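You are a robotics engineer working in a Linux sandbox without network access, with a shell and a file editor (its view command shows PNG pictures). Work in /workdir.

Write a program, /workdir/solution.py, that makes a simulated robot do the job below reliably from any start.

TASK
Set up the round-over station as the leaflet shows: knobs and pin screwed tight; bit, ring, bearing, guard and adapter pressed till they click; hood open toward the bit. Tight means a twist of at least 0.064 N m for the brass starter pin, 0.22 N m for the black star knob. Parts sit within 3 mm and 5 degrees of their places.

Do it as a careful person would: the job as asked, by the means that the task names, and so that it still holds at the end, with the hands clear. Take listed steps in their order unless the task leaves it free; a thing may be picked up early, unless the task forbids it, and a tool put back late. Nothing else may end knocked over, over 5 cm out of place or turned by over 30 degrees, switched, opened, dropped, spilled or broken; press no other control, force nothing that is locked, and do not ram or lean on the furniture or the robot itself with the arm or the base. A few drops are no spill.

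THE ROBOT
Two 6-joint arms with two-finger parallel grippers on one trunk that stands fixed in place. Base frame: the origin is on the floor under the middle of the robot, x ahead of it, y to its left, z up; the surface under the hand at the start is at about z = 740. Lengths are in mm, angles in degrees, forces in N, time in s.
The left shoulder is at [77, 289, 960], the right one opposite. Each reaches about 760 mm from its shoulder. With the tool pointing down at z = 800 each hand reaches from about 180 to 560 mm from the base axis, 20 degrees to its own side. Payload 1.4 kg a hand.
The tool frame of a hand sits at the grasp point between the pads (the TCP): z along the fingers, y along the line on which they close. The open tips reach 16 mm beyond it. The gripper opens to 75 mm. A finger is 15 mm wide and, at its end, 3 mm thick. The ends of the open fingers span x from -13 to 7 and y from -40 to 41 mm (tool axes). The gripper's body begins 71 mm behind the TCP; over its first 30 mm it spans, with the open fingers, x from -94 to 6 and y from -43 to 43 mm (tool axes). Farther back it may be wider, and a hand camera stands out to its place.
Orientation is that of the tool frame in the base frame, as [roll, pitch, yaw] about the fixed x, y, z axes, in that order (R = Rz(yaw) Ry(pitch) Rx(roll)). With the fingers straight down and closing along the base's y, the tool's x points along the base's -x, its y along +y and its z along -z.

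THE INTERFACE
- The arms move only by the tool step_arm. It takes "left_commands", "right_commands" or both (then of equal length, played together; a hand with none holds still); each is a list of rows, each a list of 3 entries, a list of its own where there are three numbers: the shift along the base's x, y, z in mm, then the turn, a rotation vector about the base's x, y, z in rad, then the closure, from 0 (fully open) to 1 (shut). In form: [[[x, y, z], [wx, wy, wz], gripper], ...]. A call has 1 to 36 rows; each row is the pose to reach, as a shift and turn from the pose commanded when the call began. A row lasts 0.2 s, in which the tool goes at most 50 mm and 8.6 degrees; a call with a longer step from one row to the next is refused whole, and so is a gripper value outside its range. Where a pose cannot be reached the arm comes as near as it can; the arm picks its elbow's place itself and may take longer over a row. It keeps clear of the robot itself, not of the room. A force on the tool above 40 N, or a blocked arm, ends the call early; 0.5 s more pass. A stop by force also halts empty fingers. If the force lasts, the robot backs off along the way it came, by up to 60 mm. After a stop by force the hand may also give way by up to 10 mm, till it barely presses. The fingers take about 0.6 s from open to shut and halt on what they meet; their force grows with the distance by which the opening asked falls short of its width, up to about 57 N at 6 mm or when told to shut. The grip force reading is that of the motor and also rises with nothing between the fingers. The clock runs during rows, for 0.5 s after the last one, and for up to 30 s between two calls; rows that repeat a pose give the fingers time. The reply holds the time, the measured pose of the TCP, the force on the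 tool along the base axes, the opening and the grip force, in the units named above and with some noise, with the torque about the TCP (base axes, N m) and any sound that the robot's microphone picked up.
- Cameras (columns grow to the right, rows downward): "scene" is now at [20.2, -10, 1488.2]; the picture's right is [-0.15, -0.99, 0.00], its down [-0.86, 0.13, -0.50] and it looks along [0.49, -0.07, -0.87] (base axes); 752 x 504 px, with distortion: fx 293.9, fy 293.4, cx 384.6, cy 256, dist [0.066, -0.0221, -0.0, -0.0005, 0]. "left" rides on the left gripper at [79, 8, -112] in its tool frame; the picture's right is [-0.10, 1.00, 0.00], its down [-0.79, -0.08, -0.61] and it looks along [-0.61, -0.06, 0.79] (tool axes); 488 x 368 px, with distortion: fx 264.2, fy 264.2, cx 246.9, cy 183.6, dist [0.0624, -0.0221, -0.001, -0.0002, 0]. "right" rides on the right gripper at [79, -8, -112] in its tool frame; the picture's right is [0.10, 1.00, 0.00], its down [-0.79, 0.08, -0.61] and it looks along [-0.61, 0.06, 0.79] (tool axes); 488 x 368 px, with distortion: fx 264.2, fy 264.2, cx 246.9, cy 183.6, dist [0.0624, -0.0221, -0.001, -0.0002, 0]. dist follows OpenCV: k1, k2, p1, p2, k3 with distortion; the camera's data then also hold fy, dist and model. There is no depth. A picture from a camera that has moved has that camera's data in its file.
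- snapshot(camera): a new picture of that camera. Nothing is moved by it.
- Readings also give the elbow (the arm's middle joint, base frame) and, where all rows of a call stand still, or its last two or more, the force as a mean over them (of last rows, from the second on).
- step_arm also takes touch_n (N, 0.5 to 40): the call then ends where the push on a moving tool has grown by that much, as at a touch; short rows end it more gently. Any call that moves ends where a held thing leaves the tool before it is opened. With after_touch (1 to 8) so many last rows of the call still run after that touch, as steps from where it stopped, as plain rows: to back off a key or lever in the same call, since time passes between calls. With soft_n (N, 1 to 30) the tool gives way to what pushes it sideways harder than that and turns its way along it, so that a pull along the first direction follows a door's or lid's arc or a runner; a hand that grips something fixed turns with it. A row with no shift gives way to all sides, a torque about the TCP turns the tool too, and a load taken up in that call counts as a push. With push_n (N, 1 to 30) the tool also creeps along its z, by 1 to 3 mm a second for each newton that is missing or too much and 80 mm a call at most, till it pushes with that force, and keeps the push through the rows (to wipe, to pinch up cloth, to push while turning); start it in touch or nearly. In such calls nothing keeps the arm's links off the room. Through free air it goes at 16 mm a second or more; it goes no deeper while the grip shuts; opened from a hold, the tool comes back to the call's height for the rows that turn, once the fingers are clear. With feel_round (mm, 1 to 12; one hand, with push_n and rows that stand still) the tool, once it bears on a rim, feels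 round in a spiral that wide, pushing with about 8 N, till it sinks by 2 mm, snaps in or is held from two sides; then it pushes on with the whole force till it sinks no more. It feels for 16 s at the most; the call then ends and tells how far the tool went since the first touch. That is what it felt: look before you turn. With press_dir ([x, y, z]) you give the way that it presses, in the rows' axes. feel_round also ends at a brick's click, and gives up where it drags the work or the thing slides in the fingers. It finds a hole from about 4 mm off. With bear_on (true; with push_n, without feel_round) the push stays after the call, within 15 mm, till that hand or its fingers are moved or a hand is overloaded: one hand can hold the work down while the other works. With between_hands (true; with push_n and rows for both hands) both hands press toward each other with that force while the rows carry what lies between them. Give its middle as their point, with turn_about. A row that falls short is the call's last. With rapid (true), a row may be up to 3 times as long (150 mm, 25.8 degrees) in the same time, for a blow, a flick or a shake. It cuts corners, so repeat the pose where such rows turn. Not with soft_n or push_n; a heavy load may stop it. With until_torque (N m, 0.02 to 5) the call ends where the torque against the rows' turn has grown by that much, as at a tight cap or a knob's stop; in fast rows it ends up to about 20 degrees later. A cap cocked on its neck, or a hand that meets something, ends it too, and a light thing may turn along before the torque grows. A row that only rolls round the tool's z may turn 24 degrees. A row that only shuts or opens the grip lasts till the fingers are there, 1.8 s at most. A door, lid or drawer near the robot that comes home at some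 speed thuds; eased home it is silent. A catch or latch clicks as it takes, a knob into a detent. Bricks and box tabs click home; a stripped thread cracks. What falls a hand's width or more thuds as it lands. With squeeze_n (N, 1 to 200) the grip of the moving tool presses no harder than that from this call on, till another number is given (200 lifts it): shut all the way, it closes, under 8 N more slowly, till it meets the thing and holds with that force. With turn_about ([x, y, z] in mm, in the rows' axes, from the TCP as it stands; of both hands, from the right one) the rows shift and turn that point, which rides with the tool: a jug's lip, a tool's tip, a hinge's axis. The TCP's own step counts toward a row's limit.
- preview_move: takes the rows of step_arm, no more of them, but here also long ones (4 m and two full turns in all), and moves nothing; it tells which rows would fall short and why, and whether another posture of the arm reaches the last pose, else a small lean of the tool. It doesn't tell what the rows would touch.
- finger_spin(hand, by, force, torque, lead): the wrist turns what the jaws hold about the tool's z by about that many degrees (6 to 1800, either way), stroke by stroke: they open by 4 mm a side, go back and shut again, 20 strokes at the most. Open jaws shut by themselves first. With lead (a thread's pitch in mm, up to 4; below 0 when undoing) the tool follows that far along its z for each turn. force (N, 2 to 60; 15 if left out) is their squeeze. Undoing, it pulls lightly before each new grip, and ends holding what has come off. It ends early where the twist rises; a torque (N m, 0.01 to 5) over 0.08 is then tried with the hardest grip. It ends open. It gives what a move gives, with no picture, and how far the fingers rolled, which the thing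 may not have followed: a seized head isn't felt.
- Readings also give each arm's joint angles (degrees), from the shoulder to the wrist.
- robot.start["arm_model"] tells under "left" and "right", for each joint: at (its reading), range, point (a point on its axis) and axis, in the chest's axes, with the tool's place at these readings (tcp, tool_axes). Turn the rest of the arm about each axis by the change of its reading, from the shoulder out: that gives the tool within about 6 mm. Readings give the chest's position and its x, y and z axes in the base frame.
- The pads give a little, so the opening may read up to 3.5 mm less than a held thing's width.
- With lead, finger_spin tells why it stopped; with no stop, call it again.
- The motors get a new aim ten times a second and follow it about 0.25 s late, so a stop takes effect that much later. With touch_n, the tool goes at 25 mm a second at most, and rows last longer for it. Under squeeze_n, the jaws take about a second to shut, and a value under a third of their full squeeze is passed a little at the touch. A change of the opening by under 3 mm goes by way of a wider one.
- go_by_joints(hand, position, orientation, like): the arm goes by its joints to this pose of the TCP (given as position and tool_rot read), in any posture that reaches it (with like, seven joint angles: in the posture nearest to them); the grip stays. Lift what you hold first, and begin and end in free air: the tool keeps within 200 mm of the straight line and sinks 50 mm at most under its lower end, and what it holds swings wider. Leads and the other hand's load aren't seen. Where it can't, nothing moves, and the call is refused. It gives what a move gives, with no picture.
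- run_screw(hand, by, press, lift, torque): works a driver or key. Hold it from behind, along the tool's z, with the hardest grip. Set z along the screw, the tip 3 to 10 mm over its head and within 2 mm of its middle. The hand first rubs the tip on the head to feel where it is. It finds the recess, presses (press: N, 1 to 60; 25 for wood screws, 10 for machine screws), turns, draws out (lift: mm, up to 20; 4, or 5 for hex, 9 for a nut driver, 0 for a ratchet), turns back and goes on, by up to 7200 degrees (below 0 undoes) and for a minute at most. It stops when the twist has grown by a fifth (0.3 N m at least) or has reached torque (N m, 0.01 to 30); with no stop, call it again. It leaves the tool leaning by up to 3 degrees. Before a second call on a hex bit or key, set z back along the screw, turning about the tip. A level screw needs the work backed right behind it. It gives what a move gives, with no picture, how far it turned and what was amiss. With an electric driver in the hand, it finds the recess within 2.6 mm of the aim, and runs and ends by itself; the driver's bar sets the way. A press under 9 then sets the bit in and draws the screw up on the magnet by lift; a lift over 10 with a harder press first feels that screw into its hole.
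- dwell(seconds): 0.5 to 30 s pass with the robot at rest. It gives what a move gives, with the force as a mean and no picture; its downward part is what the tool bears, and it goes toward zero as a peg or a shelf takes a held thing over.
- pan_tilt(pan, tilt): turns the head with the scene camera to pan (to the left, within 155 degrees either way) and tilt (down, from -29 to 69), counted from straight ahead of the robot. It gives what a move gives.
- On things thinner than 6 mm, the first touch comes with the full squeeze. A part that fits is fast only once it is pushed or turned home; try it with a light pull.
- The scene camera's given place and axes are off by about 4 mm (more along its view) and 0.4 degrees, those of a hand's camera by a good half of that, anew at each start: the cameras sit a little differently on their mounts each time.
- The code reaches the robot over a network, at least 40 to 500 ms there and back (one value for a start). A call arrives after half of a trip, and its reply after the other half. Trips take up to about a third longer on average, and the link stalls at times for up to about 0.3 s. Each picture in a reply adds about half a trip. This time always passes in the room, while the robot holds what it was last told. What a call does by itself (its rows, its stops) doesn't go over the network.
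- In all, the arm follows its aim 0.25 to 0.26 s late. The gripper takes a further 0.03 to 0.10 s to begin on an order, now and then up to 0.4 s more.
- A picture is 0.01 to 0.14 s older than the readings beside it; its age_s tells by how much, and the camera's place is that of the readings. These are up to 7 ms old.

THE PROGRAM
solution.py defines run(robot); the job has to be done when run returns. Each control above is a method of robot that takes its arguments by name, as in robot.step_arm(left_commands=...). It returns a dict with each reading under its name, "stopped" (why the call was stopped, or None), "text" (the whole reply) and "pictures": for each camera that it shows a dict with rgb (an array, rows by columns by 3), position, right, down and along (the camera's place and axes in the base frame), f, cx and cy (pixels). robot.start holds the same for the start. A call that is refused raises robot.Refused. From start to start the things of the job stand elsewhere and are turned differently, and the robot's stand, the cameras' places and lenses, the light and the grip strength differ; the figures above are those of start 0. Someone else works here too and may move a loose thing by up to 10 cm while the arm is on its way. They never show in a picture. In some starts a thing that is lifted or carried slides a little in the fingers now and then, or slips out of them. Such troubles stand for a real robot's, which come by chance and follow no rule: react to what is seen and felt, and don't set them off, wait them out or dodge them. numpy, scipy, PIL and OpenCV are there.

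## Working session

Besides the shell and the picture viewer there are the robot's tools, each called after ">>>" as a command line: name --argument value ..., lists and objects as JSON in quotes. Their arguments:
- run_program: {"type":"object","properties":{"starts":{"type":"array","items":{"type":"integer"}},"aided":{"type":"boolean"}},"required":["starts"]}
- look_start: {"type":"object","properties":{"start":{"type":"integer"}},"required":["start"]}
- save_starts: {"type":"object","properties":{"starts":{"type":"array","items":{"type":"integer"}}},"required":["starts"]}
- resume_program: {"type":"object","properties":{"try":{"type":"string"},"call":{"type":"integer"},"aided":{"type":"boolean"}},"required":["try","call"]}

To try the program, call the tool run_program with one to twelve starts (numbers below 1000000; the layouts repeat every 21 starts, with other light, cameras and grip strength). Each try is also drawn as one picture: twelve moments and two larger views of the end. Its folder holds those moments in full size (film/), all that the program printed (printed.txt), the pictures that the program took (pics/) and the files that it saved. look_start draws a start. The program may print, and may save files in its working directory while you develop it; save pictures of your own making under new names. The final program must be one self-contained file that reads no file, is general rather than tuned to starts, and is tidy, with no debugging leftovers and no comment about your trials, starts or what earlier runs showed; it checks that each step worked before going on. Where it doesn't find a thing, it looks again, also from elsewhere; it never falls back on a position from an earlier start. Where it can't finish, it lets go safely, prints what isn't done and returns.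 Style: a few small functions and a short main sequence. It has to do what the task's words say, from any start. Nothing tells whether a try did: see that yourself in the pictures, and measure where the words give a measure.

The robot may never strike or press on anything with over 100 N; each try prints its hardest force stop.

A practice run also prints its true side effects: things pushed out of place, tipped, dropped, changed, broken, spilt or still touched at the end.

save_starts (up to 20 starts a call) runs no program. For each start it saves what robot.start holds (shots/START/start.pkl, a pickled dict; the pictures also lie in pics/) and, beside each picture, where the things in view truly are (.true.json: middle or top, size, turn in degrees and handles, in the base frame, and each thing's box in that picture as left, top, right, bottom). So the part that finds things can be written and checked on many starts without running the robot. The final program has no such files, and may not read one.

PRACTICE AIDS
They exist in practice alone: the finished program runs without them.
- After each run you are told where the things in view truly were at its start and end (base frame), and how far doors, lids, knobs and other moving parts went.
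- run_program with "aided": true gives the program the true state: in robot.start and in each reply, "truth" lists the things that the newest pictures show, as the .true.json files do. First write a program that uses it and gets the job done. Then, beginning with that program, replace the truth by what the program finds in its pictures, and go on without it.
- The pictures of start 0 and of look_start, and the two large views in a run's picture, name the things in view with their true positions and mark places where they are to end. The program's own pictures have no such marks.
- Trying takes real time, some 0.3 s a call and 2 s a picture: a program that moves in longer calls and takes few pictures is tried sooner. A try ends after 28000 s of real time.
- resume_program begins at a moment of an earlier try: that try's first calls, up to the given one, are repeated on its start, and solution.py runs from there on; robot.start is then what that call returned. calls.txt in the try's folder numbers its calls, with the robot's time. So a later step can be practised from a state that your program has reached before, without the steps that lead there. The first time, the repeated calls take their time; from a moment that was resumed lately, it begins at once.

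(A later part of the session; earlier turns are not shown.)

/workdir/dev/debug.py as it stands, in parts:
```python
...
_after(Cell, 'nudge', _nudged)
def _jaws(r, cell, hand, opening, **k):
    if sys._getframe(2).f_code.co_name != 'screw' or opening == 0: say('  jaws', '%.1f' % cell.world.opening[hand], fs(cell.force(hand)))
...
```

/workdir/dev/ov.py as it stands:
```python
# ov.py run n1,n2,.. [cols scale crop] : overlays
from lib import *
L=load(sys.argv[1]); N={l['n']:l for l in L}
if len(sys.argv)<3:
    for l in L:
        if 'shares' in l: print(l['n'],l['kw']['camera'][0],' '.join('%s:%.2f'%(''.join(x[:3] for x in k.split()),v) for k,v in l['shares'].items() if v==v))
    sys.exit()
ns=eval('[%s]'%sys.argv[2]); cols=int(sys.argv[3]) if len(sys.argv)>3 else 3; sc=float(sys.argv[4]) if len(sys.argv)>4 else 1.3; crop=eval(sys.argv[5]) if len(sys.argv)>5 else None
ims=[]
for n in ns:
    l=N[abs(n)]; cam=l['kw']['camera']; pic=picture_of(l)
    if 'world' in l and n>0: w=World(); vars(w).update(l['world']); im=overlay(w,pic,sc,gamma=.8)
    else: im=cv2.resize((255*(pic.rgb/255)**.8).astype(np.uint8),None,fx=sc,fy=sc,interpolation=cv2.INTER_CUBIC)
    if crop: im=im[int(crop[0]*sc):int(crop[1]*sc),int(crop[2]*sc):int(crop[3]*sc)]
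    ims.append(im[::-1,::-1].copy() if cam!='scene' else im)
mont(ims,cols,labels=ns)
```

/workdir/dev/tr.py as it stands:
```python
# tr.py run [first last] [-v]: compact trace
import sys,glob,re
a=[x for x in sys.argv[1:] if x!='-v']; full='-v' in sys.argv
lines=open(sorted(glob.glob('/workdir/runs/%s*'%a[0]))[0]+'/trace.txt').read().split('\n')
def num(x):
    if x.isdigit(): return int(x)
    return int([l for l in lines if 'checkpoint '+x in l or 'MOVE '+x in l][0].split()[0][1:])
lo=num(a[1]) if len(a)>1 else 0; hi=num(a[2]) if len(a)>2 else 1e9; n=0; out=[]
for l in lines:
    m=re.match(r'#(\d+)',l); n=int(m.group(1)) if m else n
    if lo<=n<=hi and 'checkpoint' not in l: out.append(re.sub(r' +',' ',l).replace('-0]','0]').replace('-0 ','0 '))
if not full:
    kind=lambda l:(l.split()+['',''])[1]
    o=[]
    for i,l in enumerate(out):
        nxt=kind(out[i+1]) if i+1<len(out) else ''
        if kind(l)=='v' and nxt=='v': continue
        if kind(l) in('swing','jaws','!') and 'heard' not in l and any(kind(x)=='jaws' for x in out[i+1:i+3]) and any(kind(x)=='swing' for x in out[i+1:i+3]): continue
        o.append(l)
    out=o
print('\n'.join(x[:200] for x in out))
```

>>> run_program --starts '[0,1,2,5,7,12,16,19]' --aided true

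```text
start 0: the program ran to its end; ended at 100 s after 35 calls; force stops 0; side effects: none; picture: runs/020_start0/film.png
truly, at the start (base frame, mm): aluminium fence middle [552.0, -369.0, 769.0], turned 4.0 degrees; grey dust hood middle [360.0, -235.0, 767.0], turned -78.0 degrees; yellow featherboard middle [523.0, 307.0, 786.0], turned -83.0 degrees; yellow featherboard middle [533.0, 225.0, 786.0], turned -83.0 degrees; yellow round-over bit middle [334.0, 290.0, 769.0], turned -83.0 degrees; red insert ring middle [452.0, 297.0, 769.0], turned -83.0 degrees; guide bearing middle [346.0, 195.0, 767.0], turned -83.0 degrees; brass starter pin middle [340.0, 242.0, 769.0], turned -83.0 degrees; orange bit guard middle [463.0, 218.0, 777.0], turned -83.0 degrees; blue hose adapter middle [605.0, -148.0, 762.0], turned -111.0 degrees; black star knob middle [388.0, 289.0, 786.0], turned -83.0 degrees; black star knob middle [398.0, 209.0, 786.0], turned -83.0 degrees; drilled bit holder middle [435.0, 254.0, 763.0], turned -83.0 degrees; brown slat middle [513.0, 407.0, 760.0], turned 0.0 degrees; red slat middle [513.0, 440.0, 760.0], turned 0.0 degrees
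truly, at the end (base frame, mm): aluminium fence middle [552.0, -369.0, 769.0], turned 4.0 degrees; grey dust hood middle [360.0, -235.0, 767.0], turned -78.0 degrees; yellow featherboard middle [523.0, 307.0, 786.0], turned -83.0 degrees; yellow round-over bit middle [440.0, -30.0, 771.0], turned -126.0 degrees; blue hose adapter middle [605.0, -148.0, 762.0], turned -111.0 degrees; drilled bit holder middle [435.0, 254.0, 763.0], turned -83.0 degrees; leaflet middle [779.0, 0.0, 873.0], turned -90.0 degrees; brown slat middle [513.0, 407.0, 760.0], turned 0.0 degrees
                  ~~~~^^^^^^^^^^^^
TypeError: _jaws() takes 4 positional arguments but 5 were given

start 1: the program ran to its end; ended at 206 s after 47 calls; force stops 0; side effects: none; picture: runs/020_start1/film.png
truly, at the start (base frame, mm): aluminium fence middle [460.0, -452.0, 769.0], turned -6.0 degrees; grey dust hood middle [294.0, -234.0, 767.0], turned -96.0 degrees; yellow featherboard middle [515.0, 197.0, 786.0], turned -94.0 degrees; yellow featherboard middle [510.0, 116.0, 786.0], turned -94.0 degrees; yellow round-over bit middle [326.0, 217.0, 769.0], turned -94.0 degrees; red insert ring middle [444.0, 201.0, 769.0], turned -94.0 degrees; guide bearing middle [320.0, 121.0, 767.0], turned -94.0 degrees; brass starter pin middle [323.0, 169.0, 769.0], turned -94.0 degrees; orange bit guard middle [440.0, 121.0, 777.0], turned -94.0 degrees; blue hose adapter middle [547.0, -343.0, 762.0], turned -118.0 degrees; black star knob middle [380.0, 205.0, 786.0], turned -94.0 degrees; black star knob middle [374.0, 125.0, 786.0], turned -94.0 degrees; drilled bit holder middle [419.0, 163.0, 763.0], turned -94.0 degrees; brown slat middle [513.0, 307.0, 760.0],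 turned 0.0 degrees; red slat middle [513.0, 340.0, 760.0], turned 0.0 degrees
truly, at the end (base frame, mm): aluminium fence middle [460.0, -452.0, 769.0], turned -6.0 degrees; grey dust hood middle [294.0, -234.0, 767.0], turned -96.0 degrees; yellow featherboard middle [515.0, 197.0, 786.0], turned -94.0 degrees; yellow featherboard middle [510.0, 116.0, 786.0], turned -94.0 degrees; yellow round-over bit middle [275.0, -3.0, 755.0], turned 14.0 degrees; red insert ring middle [444.0, 201.0, 769.0], turned -94.0 degrees; orange bit guard middle [440.0, 121.0, 777.0], turned -94.0 degrees; blue hose adapter middle [547.0, -343.0, 762.0], turned -118.0 degrees; black star knob middle [380.0, 205.0, 786.0], turned -94.0 degrees; black star knob middle [374.0, 125.0, 786.0], turned -94.0 degrees; drilled bit holder middle [419.0, 163.0, 763.0], turned -94.0 degrees; brown slat middle [513.0, 307.0, 760.0], turned 0.0 degrees; red slat middle [513.0, 340.0, 760.0], turned 0.0 degrees; cream slat middle [513.0, 373.0, 760.0], turned 0.0 degrees
Trouble: the bit slipped out of the fingers.
                  ~~~~^^^^^^^^^^^^
TypeError: _jaws() takes 4 positional arguments but 5 were given

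start 2: the program ran to its end; ended at 444 s after 154 calls; force stops 0; side effects: none; picture: runs/020_start2/film.png
truly, at the start (base frame, mm): aluminium fence middle [508.0, -427.0, 769.0], turned -2.0 degrees; grey dust hood middle [359.0, -217.0, 767.0], turned -70.0 degrees; yellow featherboard middle [598.0, 214.0, 786.0], turned -108.0 degrees; yellow featherboard middle [572.0, 136.0, 786.0], turned -108.0 degrees; yellow round-over bit middle [421.0, 280.0, 769.0], turned -108.0 degrees; red insert ring middle [530.0, 236.0, 769.0], turned -108.0 degrees; guide bearing middle [390.0, 189.0, 767.0], turned -108.0 degrees; brass starter pin middle [405.0, 235.0, 769.0], turned -108.0 degrees; orange bit guard middle [506.0, 159.0, 777.0], turned -108.0 degrees; blue hose adapter middle [546.0, -312.0, 762.0], turned -77.0 degrees; black star knob middle [469.0, 256.0, 786.0], turned -108.0 degrees; black star knob middle [444.0, 180.0, 786.0], turned -108.0 degrees; cream slat middle [563.0, 423.0, 760.0], turned 0.0 degrees; red slat middle [563.0, 390.0, 760.0], turned 0.0 degrees; brown slat middle [563.0, 456.0, 760.0], turned 0.0 degrees; brown slat middle [563.0, 357.0, 760.0], turned 0.0 degrees
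truly, at the end (base frame, mm): aluminium fence middle [508.0, -427.0, 769.0], turned -2.0 degrees; grey dust hood middle [359.0, -217.0, 767.0], turned -70.0 degrees; yellow round-over bit middle [325.0, -85.0, 756.0], turned -82.0 degrees; red insert ring middle [490.0, -80.0, 778.0], turned -125.0 degrees; blue hose adapter middle [546.0, -312.0, 762.0], turned -77.0 degrees; drilled bit holder middle [497.0, 205.0, 763.0], turned -108.0 degrees; leaflet middle [825.0, -43.0, 873.0], turned -92.0 degrees; brown slat middle [563.0, 357.0, 760.0], turned 0.0 degrees
Trouble: test drop of the bit.
Trouble: the bit tipped in the fingers.
Trouble: the bit is not where it should be.
Trouble: the fingers met something beside the bit.
Trouble: the fingers met something beside the bit.
Trouble: the fingers met something beside the bit.
Trouble: the fingers met something beside the bit.
Trouble: the fingers met something beside the bit.
Trouble: the fingers met something beside the bit.
GAVE UP the bit could not be mounted
                  ~~~~^^^^^^^^^^^^
TypeError: _jaws() takes 4 positional arguments but 5 were given

start 5: the program ran to its end; ended at 115 s after 47 calls; force stops 0; side effects: none; picture: runs/020_start5/film.png
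truly, at the start (base frame, mm): aluminium fence middle [394.0, -364.0, 769.0], turned -1.0 degrees; grey dust hood middle [343.0, -217.0, 767.0], turned -114.0 degrees; yellow featherboard middle [529.0, 282.0, 786.0], turned -81.0 degrees; yellow featherboard middle [542.0, 201.0, 786.0], turned -81.0 degrees; yellow round-over bit middle [341.0, 259.0, 769.0], turned -81.0 degrees; red insert ring middle [459.0, 270.0, 769.0], turned -81.0 degrees; guide bearing middle [356.0, 165.0, 767.0], turned -81.0 degrees; brass starter pin middle [348.0, 212.0, 769.0], turned -81.0 degrees; orange bit guard middle [472.0, 191.0, 777.0], turned -81.0 degrees; blue hose adapter middle [586.0, -214.0, 762.0], turned -120.0 degrees; black star knob middle [395.0, 260.0, 786.0], turned -81.0 degrees; black star knob middle [408.0, 181.0, 786.0], turned -81.0 degrees; red slat middle [513.0, 440.0, 760.0], turned 0.0 degrees; brown slat middle [513.0, 407.0, 760.0], turned 0.0 degrees; cream slat middle [513.0, 473.0, 760.0], turned 0.0 degrees; brown slat middle [513.0, 506.0, 760.0], turned 0.0 degrees
truly, at the end (base frame, mm): aluminium fence middle [394.0, -364.0, 769.0], turned -1.0 degrees; grey dust hood middle [343.0, -217.0, 767.0], turned -114.0 degrees; yellow round-over bit middle [440.0, -30.0, 771.0], turned -113.0 degrees; guide bearing middle [356.0, 165.0, 767.0], turned -81.0 degrees; blue hose adapter middle [586.0, -214.0, 762.0], turned -120.0 degrees; drilled bit holder middle [443.0, 227.0, 763.0], turned -81.0 degrees; leaflet middle [782.0, -100.0, 873.0], turned -89.0 degrees; brown slat middle [513.0, 407.0, 760.0], turned 0.0 degrees
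                  ~~~~^^^^^^^^^^^^
TypeError: _jaws() takes 4 positional arguments but 5 were given

start 7: the program ran to its end; ended at 167 s after 43 calls; force stops 0; side effects: none; picture: runs/020_start7/film.png
truly, at the start (base frame, mm): aluminium fence middle [447.0, -455.0, 769.0], turned 2.0 degrees; grey dust hood middle [284.0, -233.0, 767.0], turned -82.0 degrees; yellow featherboard middle [573.0, 216.0, 786.0], turned -88.0 degrees; yellow featherboard middle [576.0, 134.0, 786.0], turned -88.0 degrees; yellow round-over bit middle [384.0, 216.0, 769.0], turned -88.0 degrees; red insert ring middle [502.0, 212.0, 769.0], turned -88.0 degrees; guide bearing middle [387.0, 120.0, 767.0], turned -88.0 degrees; brass starter pin middle [385.0, 168.0, 769.0], turned -88.0 degrees; orange bit guard middle [506.0, 132.0, 777.0], turned -88.0 degrees; blue hose adapter middle [581.0, -327.0, 762.0], turned -56.0 degrees; black star knob middle [438.0, 210.0, 786.0], turned -88.0 degrees; black star knob middle [441.0, 130.0, 786.0], turned -88.0 degrees; brown slat middle [513.0, 406.0, 760.0], turned 0.0 degrees; cream slat middle [513.0, 373.0, 760.0], turned 0.0 degrees; red slat middle [513.0, 439.0, 760.0], turned 0.0 degrees; red slat middle [513.0, 340.0, 760.0], turned 0.0 degrees
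truly, at the end (base frame, mm): aluminium fence middle [447.0, -455.0, 769.0], turned 2.0 degrees; grey dust hood middle [284.0, -233.0, 767.0], turned -82.0 degrees; yellow featherboard middle [573.0, 216.0, 786.0], turned -88.0 degrees; yellow featherboard middle [576.0, 134.0, 786.0], turned -88.0 degrees; yellow round-over bit middle [448.0, -136.0, 786.0], turned 31.0 degrees; blue hose adapter middle [581.0, -327.0, 762.0], turned -56.0 degrees; black star knob middle [438.0, 219.0, 787.0], turned -86.0 degrees; drilled bit holder middle [481.0, 171.0, 763.0], turned -88.0 degrees; leaflet middle [785.0, -251.0, 873.0], turned -83.0 degrees; brown slat middle [513.0, 307.0, 760.0], turned 0.0 degrees
Trouble: test drop of the bit.
                  ~~~~^^^^^^^^^^^^
TypeError: _jaws() takes 4 positional arguments but 5 were given

start 12: the program ran to its end; ended at 794 s after 203 calls; force stops 4, the hardest at 48 N; side effects: none; picture: runs/020_start12/film.png
truly, at the start (base frame, mm): aluminium fence middle [488.0, -303.0, 769.0], turned -5.0 degrees; grey dust hood middle [459.0, -186.0, 767.0], turned -88.0 degrees; yellow featherboard middle [614.0, 339.0, 786.0], turned -93.0 degrees; yellow featherboard middle [609.0, 257.0, 786.0], turned -93.0 degrees; yellow round-over bit middle [425.0, 356.0, 769.0], turned -93.0 degrees; red insert ring middle [542.0, 342.0, 769.0], turned -93.0 degrees; guide bearing middle [420.0, 260.0, 767.0], turned -93.0 degrees; brass starter pin middle [422.0, 308.0, 769.0], turned -93.0 degrees; orange bit guard middle [539.0, 262.0, 777.0], turned -93.0 degrees; blue hose adapter middle [531.0, -182.0, 762.0], turned -85.0 degrees; black star knob middle [478.0, 345.0, 786.0], turned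 -93.0 degrees; black star knob middle [474.0, 265.0, 786.0], turned -93.0 degrees; brown slat middle [563.0, 457.0, 760.0], turned 0.0 degrees; red slat middle [563.0, 490.0, 760.0], turned 0.0 degrees; cream slat middle [563.0, 523.0, 760.0], turned 0.0 degrees; brown slat middle [563.0, 556.0, 760.0], turned 0.0 degrees
truly, at the end (base frame, mm): aluminium fence middle [488.0, -303.0, 769.0], turned -5.0 degrees; grey dust hood middle [459.0, -186.0, 767.0], turned -88.0 degrees; yellow featherboard middle [614.0, 339.0, 786.0], turned -93.0 degrees; yellow featherboard middle [609.0, 257.0, 786.0], turned -93.0 degrees; yellow round-over bit middle [273.0, 0.0, 755.0], turned 10.0 degrees; red insert ring middle [542.0, 342.0, 769.0], turned -93.0 degrees; orange bit guard middle [539.0, 262.0, 777.0], turned -93.0 degrees; blue hose adapter middle [531.0, -182.0, 762.0], turned -85.0 degrees; black star knob middle [474.0, 266.0, 786.0], turned -93.0 degrees; drilled bit holder middle [518.0, 303.0, 763.0], turned -93.0 degrees
Trouble: test drop of the bit.
Trouble: no grip brings the bit to its place.
Trouble: no grip brings the bit to its place.
Trouble: the bit slid in the fingers.
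Trouble: the bit is not where it should be.
Trouble: the fingers met something beside the bit.
Trouble: the bit slipped out of the fingers.
                  ~~~~^^^^^^^^^^^^
TypeError: _jaws() takes 4 positional arguments but 5 were given

start 16: the program ran to its end; ended at 103 s after 38 calls; force stops 0; side effects: round bit is still touched; picture: runs/020_start16/film.png
truly, at the start (base frame, mm): aluminium fence middle [524.0, -419.0, 769.0], turned 7.0 degrees; grey dust hood middle [339.0, -236.0, 767.0], turned -55.0 degrees; yellow featherboard middle [546.0, 201.0, 786.0], turned -112.0 degrees; yellow featherboard middle [516.0, 125.0, 786.0], turned -112.0 degrees; yellow round-over bit middle [373.0, 278.0, 769.0], turned -112.0 degrees; red insert ring middle [480.0, 227.0, 769.0], turned -112.0 degrees; guide bearing middle [337.0, 189.0, 767.0], turned -112.0 degrees; brass starter pin middle [355.0, 234.0, 769.0], turned -112.0 degrees; orange bit guard middle [451.0, 152.0, 777.0], turned -112.0 degrees; blue hose adapter middle [639.0, -262.0, 762.0], turned -99.0 degrees; black star knob middle [420.0, 251.0, 786.0], turned -112.0 degrees; black star knob middle [390.0, 176.0, 786.0], turned -112.0 degrees; cream slat middle [563.0, 423.0, 760.0], turned 0.0 degrees; red slat middle [563.0, 390.0, 760.0], turned 0.0 degrees; brown slat middle [563.0, 456.0, 760.0], turned 0.0 degrees; brown slat middle [563.0, 357.0, 760.0], turned 0.0 degrees
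truly, at the end (base frame, mm): aluminium fence middle [524.0, -419.0, 769.0], turned 7.0 degrees; grey dust hood middle [339.0, -236.0, 767.0], turned -55.0 degrees; yellow featherboard middle [516.0, 125.0, 786.0], turned -112.0 degrees; yellow round-over bit middle [490.0, -80.0, 771.0], turned -90.0 degrees; red insert ring middle [480.0, 227.0, 769.0], turned -112.0 degrees; blue hose adapter middle [639.0, -262.0, 762.0], turned -99.0 degrees; drilled bit holder middle [444.0, 198.0, 763.0], turned -112.0 degrees; leaflet middle [811.0, -79.0, 873.0], turned -83.0 degrees; brown slat middle [563.0, 357.0, 760.0], turned 0.0 degrees
                  ~~~~^^^^^^^^^^^^
TypeError: _jaws() takes 4 positional arguments but 5 were given

start 19: the program ran to its end; ended at 105 s after 33 calls; force stops 0; side effects: none; picture: runs/020_start19/film.png
truly, at the start (base frame, mm): aluminium fence middle [497.0, -361.0, 769.0], turned -7.0 degrees; grey dust hood middle [314.0, -195.0, 767.0], turned -54.0 degrees; yellow featherboard middle [526.0, 247.0, 786.0], turned -92.0 degrees; yellow featherboard middle [522.0, 166.0, 786.0], turned -92.0 degrees; yellow round-over bit middle [336.0, 262.0, 769.0], turned -92.0 degrees; red insert ring middle [454.0, 249.0, 769.0], turned -92.0 degrees; guide bearing middle [332.0, 166.0, 767.0], turned -92.0 degrees; brass starter pin middle [334.0, 214.0, 769.0], turned -92.0 degrees; orange bit guard middle [452.0, 169.0, 777.0], turned -92.0 degrees; blue hose adapter middle [473.0, -251.0, 762.0], turned -107.0 degrees; black star knob middle [390.0, 252.0, 786.0], turned -92.0 degrees; black star knob middle [387.0, 172.0, 786.0], turned -92.0 degrees; red slat middle [513.0, 440.0, 760.0],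 turned 0.0 degrees; brown slat middle [513.0, 407.0, 760.0], turned 0.0 degrees; cream slat middle [513.0, 473.0, 760.0], turned 0.0 degrees; brown slat middle [513.0, 506.0, 760.0], turned 0.0 degrees
truly, at the end (base frame, mm): aluminium fence middle [497.0, -361.0, 769.0], turned -7.0 degrees; grey dust hood middle [314.0, -195.0, 767.0], turned -54.0 degrees; yellow featherboard middle [526.0, 247.0, 786.0], turned -92.0 degrees; yellow round-over bit middle [440.0, -30.0, 771.0], turned -137.0 degrees; guide bearing middle [332.0, 166.0, 767.0], turned -92.0 degrees; blue hose adapter middle [473.0, -251.0, 762.0], turned -107.0 degrees; drilled bit holder middle [430.0, 210.0, 763.0], turned -92.0 degrees; leaflet middle [706.0, -65.0, 873.0], turned -90.0 degrees; brown slat middle [513.0, 407.0, 760.0], turned 0.0 degrees
                  ~~~~^^^^^^^^^^^^
TypeError: _jaws() takes 4 positional arguments but 5 were given
```

```bash
cd /workdir/dev; sed -i 's/def _jaws(r, cell, hand, opening, \*\*k)/def _jaws(r, cell, hand, opening, *a)/' debug.py; for s in 1 7; do echo == $s; python3 tr.py 020_start$s bit 60 | cut -c1-190; done; echo == 2;  python3 tr.py 020_start2 bit 85 | cut -c1-190
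```

```text
== 1
#4 search plate True (444.7 -126.5 779.8 y0.1 t0.0) 354/0.94/0.65/444,-126,y0,t0
#4 search leaflet True (693.6 -257.9 740.0 y3.5 t0.0) 70/0.93/0.47/693,-257,y3,t0 69/0.93/0.47/709,-258,y3,t0 67/0.91/0.47/697,-274,y3,t0
#4 search other leaflet True (730.5 429.5 740.0 y1.4 t0.0) 75/0.94/0.50/730,429,y1,t0 64/0.87/0.51/756,428,y0,t0 63/0.87/0.50/743,434,y1,t0
#4 search holder True (418.2 164.8 740.0 y-3.6 t0.0) 404/0.92/0.54/418,164,y-3,t0 300/0.84/0.49/417,174,y-3,t0 82/0.61/0.42/405,163,y-12,t0
#4 search fence True (464.8 -434.4 740.0 y84.7 t0.0) <460 -452 769 y84 t0> 205/0.89/0.38/464,-434,y84,t0 92/0.68/0.36/454,-441,y86,t0 36/0.57/0.36/463,-448,y85,t0
#4 search adapter True (549.0 -338.3 740.0 y0.0 t0.0) <547 -343 762 y-28 t0> 48/0.90/0.38/549,-338,y0,t0
#4 search hood True (293.9 -231.5 740.0 y-98.7 t0.0) <294 -234 767 y-6 t0> 138/0.88/0.75/293,-231,y-98,t0 134/0.87/0.78/291,-230,y-2,t0 128/0.92/0.77/294,-231,y173,t0
#4 MOVE bit left (320.6 224.3 788.7 y-39.6 t25.0) > plate True (435.5 -121.1 790.7 y-47.9 t25.0)
#6 look plate 0.98 holder 0.76 bit 0.78 (323.6 219.7 744.0 y-3.5 t0.1) <326 217 769 y-4 t0>
#8 v [0.1 0.2 23.6|0.1 -0.2 -0.3] [0 0 1]
#9 look plate 0.96 holder 0.75 bit 0.77 (323.3 219.7 744.0 y-3.5 t0.1) <326 217 769 y-4 t0>
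#11 v [0.4 -0.1 -0.3|-0.2 -0.2 0.0] [0 0 0]
#12 jaws 30.7 [-1 1 2]
#14 look plate 0.83 bit 0.85 (323.7 220.0 783.0 y-3.7 t0.4) <326 217 808 y-4 t0>
#14 insert
#15 ! stopped stopped in row 31 (left hand): the held thing left the tool; the comma
#15 PRINT Trouble: the bit slipped out of the fingers.
#15 withdraw
#16 jaws 48.3 [0 1 0]
#17 locate
#21 look plate 0.90 holder 0.77
#21 search bit True (441.2 -57.5 813.9 y-43.8 t127.8) <423 -70 798 y56 t130> 12/1.00/0.22/441,-57,y-43,t127 2/0.77/0.07/437,-62,y76,t67 0/0.56/0.08/386,-68,y-128,t67
#25 look plate 0.87 holder 0.65
#25 search bit True (440.4 -58.8 813.8 y-44.5 t128.6) <423 -70 798 y56 t130> 17/0.86/0.25/440,-58,y-44,t128 3/0.60/0.21/423,-90,y-136,t127 2/0.59/0.24/441,-65,y-79,t124
#25 MOVE bit left (412.0 -73.0 803.7 y-153.4 t28.6) > table False (269.9 0.2 768.2 y-60.1 t32.2)
#28 look plate 0.76 bit 0.71 (437.9 -57.0 813.8 y-41.6 t129.6) <423 -70 798 y56 t130>
#29 v [0.2 2.5 22.2|0.9 0.5 -0.9] [-1 3 0]
#30 look plate 0.78 bit 0.69 (437.7 -56.7 813.8 y-41.6 t129.7) <423 -70 798 y56 t130>
#32 v [0.4 0.9 -0.6|0.3 -0.1 0.2] [-1 2 1]
#33 jaws 30.5 [-1 3 0]
#35 look plate 0.74 bit 0.73 (436.7 -56.5 847.3 y-40.0 t129.8) <423 -71 831 y56 t130>
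#35 insert
#38 look plate 0.85 bit 0.65 (256.5 26.1 780.4 y19.9 t72.1) <273 3 788 y104 t69>
#41 v [0.8 -0.1 9.6|-0.2 0.2 -0.1] [0 0 0]
#42 look plate 0.83 bit 0.63 (257.8 21.5 755.2 y18.0 t68.0) <275 -1 764 y102 t65>
#45 v [0.6 -0.4 0.2|-0.3 -0.0 -0.1] [-3 4 12]
#46 look plate 0.68 bit 0.57 (257.9 21.0 746.2 y17.4 t67.4) <276 -2 755 y103 t67>
#46 let_go
#47 FAILED ND cpu %.0f' % (time.process_time() - t))
 ~~~~^^^^^^^^^^^^^^^^^
 File "solution.py", line 1601, in run
 mount(cell, to_do[0])
 ~~~~~^^^^^^^^^^^^^^^^
 File "solution.py", line 1706, in mount
 try: _mount1(cell, name); DONE.append(name)
 ~~~~~~~^^^^^^^^^^^^
 File "solution.py", line 1676, in mount
 ~~~~~~^^^^^^^^^^^^
 File "solution.py", line 1585, in mount
 carry_out(cell, move)
 ~~~~~~~~~^^^^^^^^^^^^
 File "solution.py", line 1643, in g
 r = f(*a, **k); then(r, *a, **k); return r
 File "solution.py", line 1570, in carry_out
 let_go(cell, move)
 ~~~~~~^^^^^^^^^^^^
 File "solution.py", line 1643, in g
 r = f(*a, **k); then(r, *a, **k); return r
 File "solution.py", line 1463, in let_go
 cell.jaws(hand, world.opening[hand] + 10, 1.5 * (move.final and name in PRESSED))
 ~~~~~~~~~^^^^^^^^^^^^^^^^^^^^^^^^^^^^^^^^^^^^^^^^^^^^^^^^^^^^^^^^^^^^^^^^^^^^^^^^
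 File "solution.py", line 1643, in g
 r = f(*a, **k); then(r, *a, **k); return r
 ~~~~^^^^^^^^^^^^
TypeError: _jaws() takes 4 positional arguments but 5 were given


== 7
#4 search plate True (438.6 -138.5 779.8 y-0.6 t0.0) 402/0.95/0.72/438,-138,y0,t0 -94/0.37/0.59/450,-124,y-19,t0
#4 search leaflet True (692.3 -272.5 740.0 y5.4 t0.0) 67/0.91/0.48/692,-272,y5,t0 66/0.90/0.48/702,-268,y6,t0 58/0.86/0.47/699,-287,y7,t0
#4 search other leaflet True (725.1 414.4 740.0 y0.7 t0.0) 69/0.92/0.47/725,414,y0,t0 62/0.88/0.48/735,410,y0,t0 48/0.79/0.47/747,442,y-2,t0
#4 search holder True (470.6 161.9 740.0 y2.2 t0.0) 410/0.92/0.54/470,161,y2,t0 18/0.53/0.29/490,192,y-25,t0 13/0.53/0.25/508,156,y45,t0
#4 search fence True (437.4 -449.5 740.0 y92.2 t0.0) <447 -455 769 y92 t0> 236/0.96/0.37/437,-449,y92,t0 208/0.90/0.37/426,-453,y92,t0 43/0.59/0.36/434,-462,y93,t0
#4 search adapter True (571.8 -338.0 740.0 y-0.0 t0.0) <581 -327 762 y34 t0> 47/0.95/0.32/571,-338,y0,t0
#4 search hood True (272.2 -242.4 740.0 y10.2 t0.0) <284 -233 767 y8 t0> 170/0.93/0.80/272,-242,y10,t0 158/0.92/0.76/273,-242,y-81,t0 151/0.93/0.79/274,-243,y-172,t0
#4 MOVE bit left (367.6 207.0 788.8 y-9.8 t25.0) > plate True (425.4 -131.6 790.7 y-48.3 t25.0)
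#6 look plate 0.92 holder 0.81 bit 0.77 (376.8 209.3 743.8 y1.8 t0.1) <384 216 769 y2 t0>
#8 v [1.5 -0.4 23.2|-0.1 -0.2 0.2] [0 0 1]
#9 look plate 0.87 holder 0.81 bit 0.80 (376.4 209.3 743.9 y1.9 t0.1) <384 216 769 y2 t0>
#11 v [0.1 0.0 0.7|0.0 0.0 -0.1] [0 0 1]
#12 jaws 30.8 [0 0 3]
#14 look plate 0.93 bit 0.82 (376.5 210.6 780.3 y1.6 t0.9) <383 217 805 y2 t0>
#14 insert
#15 DROPPED bit (450.3 107.5 849.9 y-10.0 t1.5)
#15 PRINT Trouble: test drop of the bit.
#15 withdraw
#16 jaws 48.5 [-1 0 0]
#17 locate
#19 look plate 0.90 holder 0.68
#19 search bit True (386.0 180.8 763.2 y-175.7 t67.0) <408 169 773 y118 t67> 26/0.97/0.37/386,180,y-175,t66 4/0.68/0.19/425,144,y28,t68 2/0.57/0.20/420,138,y6,t67
#21 look plate 0.82 holder 0.64
#21 search bit True (386.0 180.6 763.2 y-175.7 t67.0) <408 169 773 y118 t67> 31/0.94/0.42/386,180,y-175,t67 10/0.74/0.29/378,174,y-160,t67 8/0.71/0.22/419,140,y11,t67
#21 MOVE bit left (407.9 152.7 789.1 y-52.0 t17.0) > plate True (422.2 -130.6 788.8 y-36.3 t50.0)
#23 look plate nan bit 0.68 (385.8 180.9 763.3 y-176.3 t66.7) <408 169 773 y118 t67>
#24 v [-1.3 0.8 22.9|0.0 0.6 0.4] [0 0 0]
#25 look plate nan bit 0.64 (385.8 180.8 763.5 y-176.2 t66.7) <408 169 773 y118 t67>
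#27 v [0.2 -0.3 0.7|-0.0 0.1 -0.1] [0 0 1]
#28 jaws 30.9 [1 -1 2]
#30 look plate nan bit 0.76 (389.4 179.6 797.6 y-177.4 t66.7) <411 168 807 y118 t67>
#30 insert
#32 look plate 0.88 bit 0.82 (429.2 -130.7 796.3 y173.0 t1.3) <439 -126 821 y123 t2>
#33 v [-0.1 1.5 31.5|0.5 -0.3 -0.3] [-1 0 0]
#34 look plate 0.88 bit 0.74 (429.9 -133.6 777.1 y173.5 t0.7) <439 -129 802 y123 t1>
#38 v [2.1 -0.1 19.5|-0.4 -0.5 0.3] [-4 4 8]
#39 look plate 0.71 bit 0.70 (432.0 -135.3 765.9 y174.1 t0.7) <440 -131 791 y124 t0>
#39 press
#40 push 8 (424.6 -129.9 807.2 y-33.8 t50.6) [-5 5 8] <0.13 0.14 -0.01>
#41 push 12 (426.4 -130.9 806.2 y-33.5 t51.2) [-6 6 11] <0.23 0.19 -0.01>
#42 push 15 (432.9 -136.2 798.6 y-32.4 t53.8) [-5 5 11] <0.21 0.12 0.04>
#42 let_go
#43 FAILED ND cpu %.0f' % (time.process_time() - t))
 ~~~~^^^^^^^^^^^^^^^^^
 File "solution.py", line 1601, in run
 mount(cell, to_do[0])
 ~~~~~^^^^^^^^^^^^^^^^
 File "solution.py", line 1706, in mount
 try: _mount1(cell, name); DONE.append(name)
 ~~~~~~~^^^^^^^^^^^^
 File "solution.py", line 1676, in mount
 ~~~~~~^^^^^^^^^^^^
 File "solution.py", line 1585, in mount
 carry_out(cell, move)
 ~~~~~~~~~^^^^^^^^^^^^
 File "solution.py", line 1643, in g
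 r = f(*a, **k); then(r, *a, **k); return r
 File "solution.py", line 1570, in carry_out
 let_go(cell, move)
 ~~~~~~^^^^^^^^^^^^
 File "solution.py", line 1643, in g
 r = f(*a, **k); then(r, *a, **k); return r
 File "solution.py", line 1463, in let_go
 cell.jaws(hand, world.opening[hand] + 10, 1.5 * (move.final and name in PRESSED))
 ~~~~~~~~~^^^^^^^^^^^^^^^^^^^^^^^^^^^^^^^^^^^^^^^^^^^^^^^^^^^^^^^^^^^^^^^^^^^^^^^^
 File "solution.py", line 1643, in g
 r = f(*a, **k); then(r, *a, **k); return r
 ~~~~^^^^^^^^^^^^
TypeError: _jaws() takes 4 positional arguments but 5 were given


== 2
#4 search plate True (497.3 -74.4 779.8 y-0.1 t0.0) 395/0.96/0.69/497,-74,y0,t0
#4 search leaflet True (734.4 -38.3 740.0 y-1.3 t0.0) 101/0.95/0.64/734,-38,y-1,t0 92/0.92/0.64/742,-21,y-2,t0 83/0.87/0.64/754,-23,y-2,t0
#4 search other leaflet True (775.4 477.3 740.0 y0.1 t0.0) 109/0.96/0.68/775,477,y0,t0 108/0.95/0.68/788,473,y0,t0 78/0.83/0.69/802,475,y0,t0
#4 search holder True (492.9 204.2 740.0 y-18.3 t0.0) 445/0.95/0.55/492,204,y-18,t0 14/0.53/0.28/490,156,y15,t0 -10/0.47/0.22/442,216,y45,t0
#4 search fence True (507.0 -408.9 740.0 y88.4 t0.0) <508 -427 769 y88 t0> 224/0.93/0.37/506,-408,y88,t0 218/0.92/0.37/495,-411,y88,t0 -90/0.30/0.36/327,-424,y102,t0
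#4 search adapter True (542.1 -309.4 740.0 y0.0 t0.0) <546 -312 762 y13 t0> 62/0.94/0.43/542,-309,y0,t0
#4 search hood True (354.2 -215.0 740.0 y22.0 t0.0) <359 -217 767 y20 t0> 162/0.89/0.84/354,-215,y22,t0 138/0.87/0.83/356,-214,y-159,t0 138/0.87/0.83/356,-214,y108,t0
#4 MOVE bit left (410.5 283.7 788.7 y-18.4 t25.0) > plate True (481.2 -74.2 790.7 y-36.0 t25.0)
#6 look plate 0.86 holder 0.82 bit 0.68 (419.8 281.9 744.0 y-18.5 t0.0) <421 280 769 y-18 t0>
#8 v [-1.5 -0.4 23.0|-0.1 0.5 -0.0] [0 0 1]
#9 look plate 0.92 holder 0.85 bit 0.69 (420.5 282.2 744.0 y-18.5 t0.0) <421 280 769 y-18 t0>
#11 v [-0.0 -1.1 -0.1|-0.3 0.1 0.0] [0 0 0]
#12 jaws 30.7 [-2 0 2]
#14 look plate 0.90 bit 0.81 (420.3 282.3 780.8 y-19.1 t1.4) <420 280 805 y-18 t1>
#14 insert
#15 DROPPED bit (500.8 183.3 846.2 y-25.1 t1.4)
#15 PRINT Trouble: test drop of the bit.
#15 withdraw
#16 jaws 48.8 [-1 0 0]
#17 locate
#19 look plate 0.88 holder 0.77
#19 search bit True (506.9 221.0 758.0 y0.2 t0.1) <501 219 782 y-19 t32> 14/0.73/0.35/506,221,y0,t0 11/0.67/0.35/478,217,y-119,t68 8/0.63/0.34/480,210,y-96,t68
#21 look plate 0.81 holder 0.74
#21 search bit True (508.2 221.4 758.1 y-90.2 t0.1) <501 219 782 y-19 t32> 15/0.72/0.46/508,221,y-90,t0 13/0.69/0.46/507,221,y0,t0 13/0.68/0.46/508,221,y179,t0
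#21 MOVE bit left (505.8 227.0 802.8 y-66.2 t25.0) > plate True (484.4 -76.1 790.7 y-36.0 t25.0)
#23 look plate 0.88 bit 0.47 (501.4 225.8 757.7 y-89.8 t0.4) <501 219 782 y-19 t32>
#26 v [1.4 0.3 23.1|-0.1 -0.5 -0.1] [0 0 1]
#27 look plate 0.90 bit 0.53 (503.7 226.1 757.8 y-90.4 t0.4) <501 219 782 y-19 t32>
#29 v [0.0 0.1 0.4|-0.2 -0.2 0.1] [1 -1 0]
#30 jaws 28.4 [0 0 3]
#32 look plate 0.93 bit 0.49 (505.2 227.3 792.4 y-90.3 t2.6) <506 220 817 y-19 t32>
#32 insert
#34 look plate 0.82 bit 0.46 (505.6 -86.5 803.1 y-66.7 t35.4) <493 -81 822 y11 t31>
#34 PRINT Trouble: the bit tipped in the fingers.
#34 withdraw
#34 insert
#35 put_down
#56 v [-1.2 0.6 -0.0|-0.2 0.0 0.1] [-1 1 7]
#57 jaws 47.6 [0 0 0]
#58 MOVE bit right (308.8 -72.9 786.0 y115.5 t7.8) > plate True (482.3 -81.9 790.6 y24.0 t29.9)
#63 look plate 0.95 bit 0.00 (318.3 -92.6 746.5 y-96.3 t37.8) <325 -85 756 y8 t90>
#63 PRINT Trouble: the bit is not where it should be.
#63 withdraw
#64 jaws 58.1 [0 0 0]
#65 locate
#68 look plate 0.88 holder 0.88
#68 search bit True (309.0 -86.9 745.4 y-112.5 t67.9) <325 -85 756 y8 t90> 13/0.70/0.37/309,-86,y-112,t67 12/0.83/0.26/301,-86,y119,t129 11/0.75/0.32/311,-73,y90,t131
#70 look plate 0.85 holder 0.89
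#70 search bit True (304.6 -86.1 745.4 y-114.7 t68.7) <325 -85 756 y8 t90> 19/0.79/0.45/304,-86,y-114,t68 11/0.72/0.34/303,-85,y114,t131 5/0.59/0.37/304,-91,y140,t132
#70 MOVE bit right (341.3 -81.6 769.9 y7.1 t23.7) > plate True (481.8 -82.1 789.4 y24.2 t44.9)
#72 look plate 0.84 bit 0.56 (304.8 -86.0 745.4 y-114.8 t68.7) <325 -85 756 y8 t90>
#74 v [-0.9 -0.7 21.6|-0.1 0.3 0.2] [-1 0 1]
#75 look plate nan bit 0.45 (304.7 -86.0 745.4 y-114.3 t69.3) <325 -85 756 y8 t90>
#77 v [-1.0 -0.5 4.0|-0.1 0.4 0.1] [-3 -2 7]
#77 PRINT Trouble: the fingers met something beside the bit.
#77 withdraw
#78 jaws 57.8 [-1 0 7]
#79 MOVE bit right (341.7 -81.5 769.5 y6.8 t24.3) > plate True (482.1 -81.9 789.4 y24.2 t44.9)
#81 look plate 0.79 bit 0.57 (303.1 -85.3 745.3 y-114.4 t69.5) <325 -85 756 y8 t90>
#85 v [1.6 1.0 20.9|0.2 -0.4 0.0] [1 0 -1]
```

```bash
cd /workdir/dev; python3 tr.py 020_start12 14 210 | grep -v "jaws\|withdraw\|locate" | head -78 | cut -c1-175
```

```text
#15 look plate 0.91 bit 0.82 (424.8 359.1 779.8 y-4.3 t0.7) <425 356 804 y-3 t0>
#15 insert
#16 ! heard thud
#16 DROPPED bit (507.7 148.6 852.0 y-26.0 t0.8)
#16 PRINT Trouble: test drop of the bit.
#20 look plate 0.90 holder 0.77
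#20 search bit True (508.1 205.1 745.4 y-130.7 t67.8) <532 203 755 y-60 t67> 29/0.90/0.37/508,205,y-130,t67 6/0.60/0.36/510,191,y-90,t68 6/0.75/0.21/527,204,y110,t132
#22 look plate 0.72 holder 0.73
#22 search bit True (508.2 205.1 745.4 y-130.7 t67.3) <532 203 755 y-60 t67> 35/0.96/0.42/508,205,y-130,t67 13/0.79/0.31/508,204,y110,t130 12/0.74/0.31/561,201,y54,t69
#22 PRINT Trouble: no grip brings the bit to its place.
#24 look plate 0.81 holder 0.77
#24 search bit True (508.1 205.6 745.3 y-130.6 t67.7) <532 203 755 y-60 t67> 25/0.82/0.41/508,205,y-130,t67 10/0.73/0.28/558,200,y46,t66 3/0.64/0.18/527,206,y84,t132
#26 look plate 0.88 holder 0.82
#26 search bit True (508.6 206.5 745.2 y-131.8 t67.7) <532 203 755 y-60 t67> 25/0.88/0.42/508,206,y-131,t67 12/0.76/0.33/503,210,y98,t121 9/0.69/0.27/561,197,y42,t68
#26 PRINT Trouble: no grip brings the bit to its place.
#28 look plate 0.82 holder 0.78
#28 search bit True (508.7 205.7 745.2 y-130.3 t68.1) <532 203 755 y-60 t67> 27/0.84/0.42/508,205,y-130,t68 12/0.78/0.27/559,202,y47,t65 7/0.70/0.33/508,204,y111,t128
#30 look plate 0.89 holder 0.81
#30 search bit True (509.0 203.2 745.3 y-126.2 t67.4) <532 203 755 y-60 t67> 28/0.93/0.45/509,203,y-126,t67 12/0.72/0.32/561,197,y44,t69 8/0.75/0.24/504,214,y87,t129
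#30 MOVE bit left (514.5 202.8 759.7 y-4.1 t42.6) > table False (260.5 16.5 759.8 y-60.1 t42.2)
#32 look plate 0.93 bit 0.66 (508.4 205.6 745.2 y-128.4 t67.4) <532 203 755 y-60 t67>
#34 v [-0.5 0.5 20.8|0.1 -0.3 1.0] [0 0 1]
#35 look plate 0.80 bit 0.67 (508.7 205.7 745.3 y-128.8 t67.4) <532 203 755 y-60 t67>
#39 v [4.5 -0.9 2.1|-0.2 -1.1 -0.1] [-2 -2 6]
#42 look plate 0.79 bit 0.69 (499.6 208.7 784.9 y-128.0 t68.6) <528 205 782 y10 t93>
#42 PRINT Trouble: the bit slid in the fingers.
#42 insert
#44 look plate 0.73 bit 0.65 (506.6 203.3 791.2 y-125.9 t68.3) <537 202 789 y8 t92>
#46 v [0.2 0.3 22.1|-0.1 0.1 -0.1] [0 0 0]
#47 look plate 0.84 bit 0.85 (510.2 203.3 766.1 y-117.5 t74.7) <539 201 766 y5 t91>
#56 v [10.1 -2.4 4.8|-0.6 -2.4 0.3] [-4 1 6]
#57 look plate 0.65 bit 0.83 (518.3 201.8 751.9 y-109.4 t80.7) <548 200 756 y-45 t81>
#59 look plate 0.62 bit 0.73 (511.0 206.2 767.6 y-94.3 t89.7) <540 203 766 y2 t91>
#60 v [-1.5 -2.3 17.2|-0.9 4.1 -0.5] [-4 1 18]
#61 look plate 0.86 bit 0.82 (507.3 201.9 762.8 y-122.8 t71.3) <535 200 771 y-66 t73>
#63 v [-1.1 -2.4 23.7|-0.7 3.4 -0.3] [0 0 1]
#64 look plate 0.92 bit 0.84 (507.9 201.8 768.4 y-123.1 t70.8) <536 200 776 y-67 t72>
#65 ! stopped stopped in row 6 (left hand): the force on the tool passed its limit a
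#65 v [-2.4 -2.6 20.7|0.1 2.7 -0.6] [-11 3 39]
#66 look plate 0.88 bit 0.82 (506.8 200.4 766.0 y-123.7 t70.1) <533 198 774 y-66 t71>
#68 v [-2.7 0.5 21.6|0.2 2.3 -0.3] [-2 0 7]
#69 look plate 0.83 bit 0.82 (506.4 201.5 767.0 y-123.9 t69.5) <533 199 776 y-67 t71>
#70 look plate 0.80 bit 0.84 (506.5 201.5 767.0 y-123.9 t69.5) <533 199 776 y-67 t71>
#72 look plate 0.85 bit 0.84 (506.8 201.5 767.1 y-123.9 t69.4) <533 199 776 y-67 t71>
#73 ! stopped stopped in row 5 (left hand): the force on the tool passed its limit a
#73 v [-2.4 -1.2 21.3|0.4 1.9 -0.0] [-12 2 39]
#74 look plate 0.87 bit 0.84 (506.7 201.4 767.4 y-124.1 t69.3) <533 199 776 y-67 t71>
#76 look plate 0.64 bit 0.84 (507.9 199.7 769.5 y-124.4 t69.1) <535 200 777 y-67 t71>
#77 ! stopped stopped in row 6 (left hand): the force on the tool passed its limit a
#77 v [-0.9 -1.4 24.8|-0.0 0.9 0.1] [-12 3 40]
#78 look plate 0.88 bit 0.84 (508.2 201.9 770.1 y-125.1 t68.4) <534 200 779 y-68 t70>
#80 v [-1.3 -0.7 24.1|0.2 0.8 0.2] [-6 1 21]
#81 look plate 0.87 bit 0.82 (507.8 202.5 770.5 y-125.2 t68.3) <534 200 780 y-68 t70>
#82 look plate 0.87 bit 0.84 (507.9 202.4 770.6 y-125.2 t68.3) <534 200 780 y-68 t70>
#84 look plate 0.73 bit 0.84 (508.0 202.3 771.0 y-125.4 t68.2) <534 200 780 y-68 t70>
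#85 look plate 0.77 bit 0.82 (508.0 202.3 770.9 y-125.4 t68.2) <534 200 780 y-68 t70>
#87 look plate 0.86 bit 0.86 (508.6 202.1 770.5 y-125.3 t68.2) <534 200 779 y-68 t70>
#88 look plate 0.88 bit 0.86 (508.7 202.1 770.5 y-125.3 t68.2) <534 200 779 y-68 t70>
#90 v [-1.0 -0.9 25.1|0.1 0.6 0.0] [-2 -1 6]
#91 look plate 0.66 bit 0.78 (508.0 202.3 770.6 y-125.4 t68.1) <534 200 780 y-68 t70>
#92 ! stopped stopped in row 5 (left hand): the force on the tool passed its limit a
#92 v [-1.0 -2.3 24.8|-0.3 0.8 -0.5] [-2 1 11]
#93 look plate 0.64 bit 0.84 (508.2 201.1 770.4 y-126.1 t68.2) <534 199 780 y-69 t70>
#95 look plate 0.68 bit 0.84 (508.4 201.7 770.6 y-126.1 t68.1) <534 199 780 y-69 t70>
#96 look plate 0.73 bit 0.82 (508.4 201.6 770.7 y-126.2 t68.1) <534 199 780 y-69 t70>
#98 look plate 0.84 bit 0.80 (508.5 201.7 771.0 y-126.3 t68.0) <534 199 780 y-69 t70>
#99 look plate 0.84 bit 0.84 (508.6 201.6 771.1 y-126.2 t68.0) <534 199 780 y-69 t70>
#100 put_down
#123 v [-0.4 -2.4 -5.6|-0.4 0.5 -0.4] [1 1 10]
#125 MOVE bit left (338.5 -21.8 840.2 y-5.8 t14.8) > table False (309.2 -23.7 767.3 y-60.1 t37.2)
#127 look plate 0.94 bit 0.00 (309.0 -18.8 828.7 y-95.5 t90.2) <338 28 756 y179 t90>
#127 PRINT Trouble: the bit is not where it should be.
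#133 look plate 0.97 holder 0.83
#133 search bit True (313.5 31.1 745.4 y-124.4 t69.7) <338 28 756 y179 t90> 20/0.75/0.45/313,31,y-124,t69 15/0.79/0.35/312,25,y117,t128 8/0.64/0.36/367,34,y67,t67
#136 look plate 0.90 holder 1.00
#136 search bit True (315.2 28.5 743.5 y-118.1 t69.0) <338 28 756 y179 t90> 29/0.90/0.48/315,28,y-118,t69 16/0.79/0.38/313,29,y108,t130 4/0.56/0.39/367,30,y59,t67
#136 MOVE bit left (351.6 28.0 768.2 y-0.8 t19.0) > plate True (480.6 25.4 788.7 y-36.2 t50.0)
#138 look plate 0.97 bit 0.71 (314.0 30.5 743.2 y-116.1 t71.8) <338 28 756 y179 t90>
```

```bash
cd /workdir/dev; python3 tr.py 020_start12 100 125 -v | cut -c1-150 | awk 'NR<8 || NR>20'; python3 ov.py 020_start12 "35,42,99,127" 2 1.2
```

```text
#100 put_down
#103 v [0.4 -0.7 -0.0|-0.1 -0.1 0.1] [0 0 0]
#104 v [0.4 -0.6 -0.1|-0.1 -0.1 0.1] [0 0 0]
#105 v [0.4 -0.5 -0.2|-0.1 -0.1 0.1] [0 0 0]
#106 v [0.3 -0.5 -0.3|-0.1 -0.1 -0.0] [0 0 0]
#107 v [0.3 -0.4 -0.4|-0.1 -0.1 -0.0] [0 0 0]
#108 v [0.3 -0.4 -0.5|-0.1 -0.1 0.0] [0 0 0]
#122 v [0.9 -0.5 -3.4|-0.1 0.0 0.1] [0 1 5]
#123 v [-0.4 -2.4 -5.6|-0.4 0.5 -0.4] [1 1 10]
#124 jaws 28.4 [0 1 10]
#125 MOVE bit left (338.5 -21.8 840.2 y-5.8 t14.8) > table False (309.2 -23.7 767.3 y-60.1 t37.2)
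```

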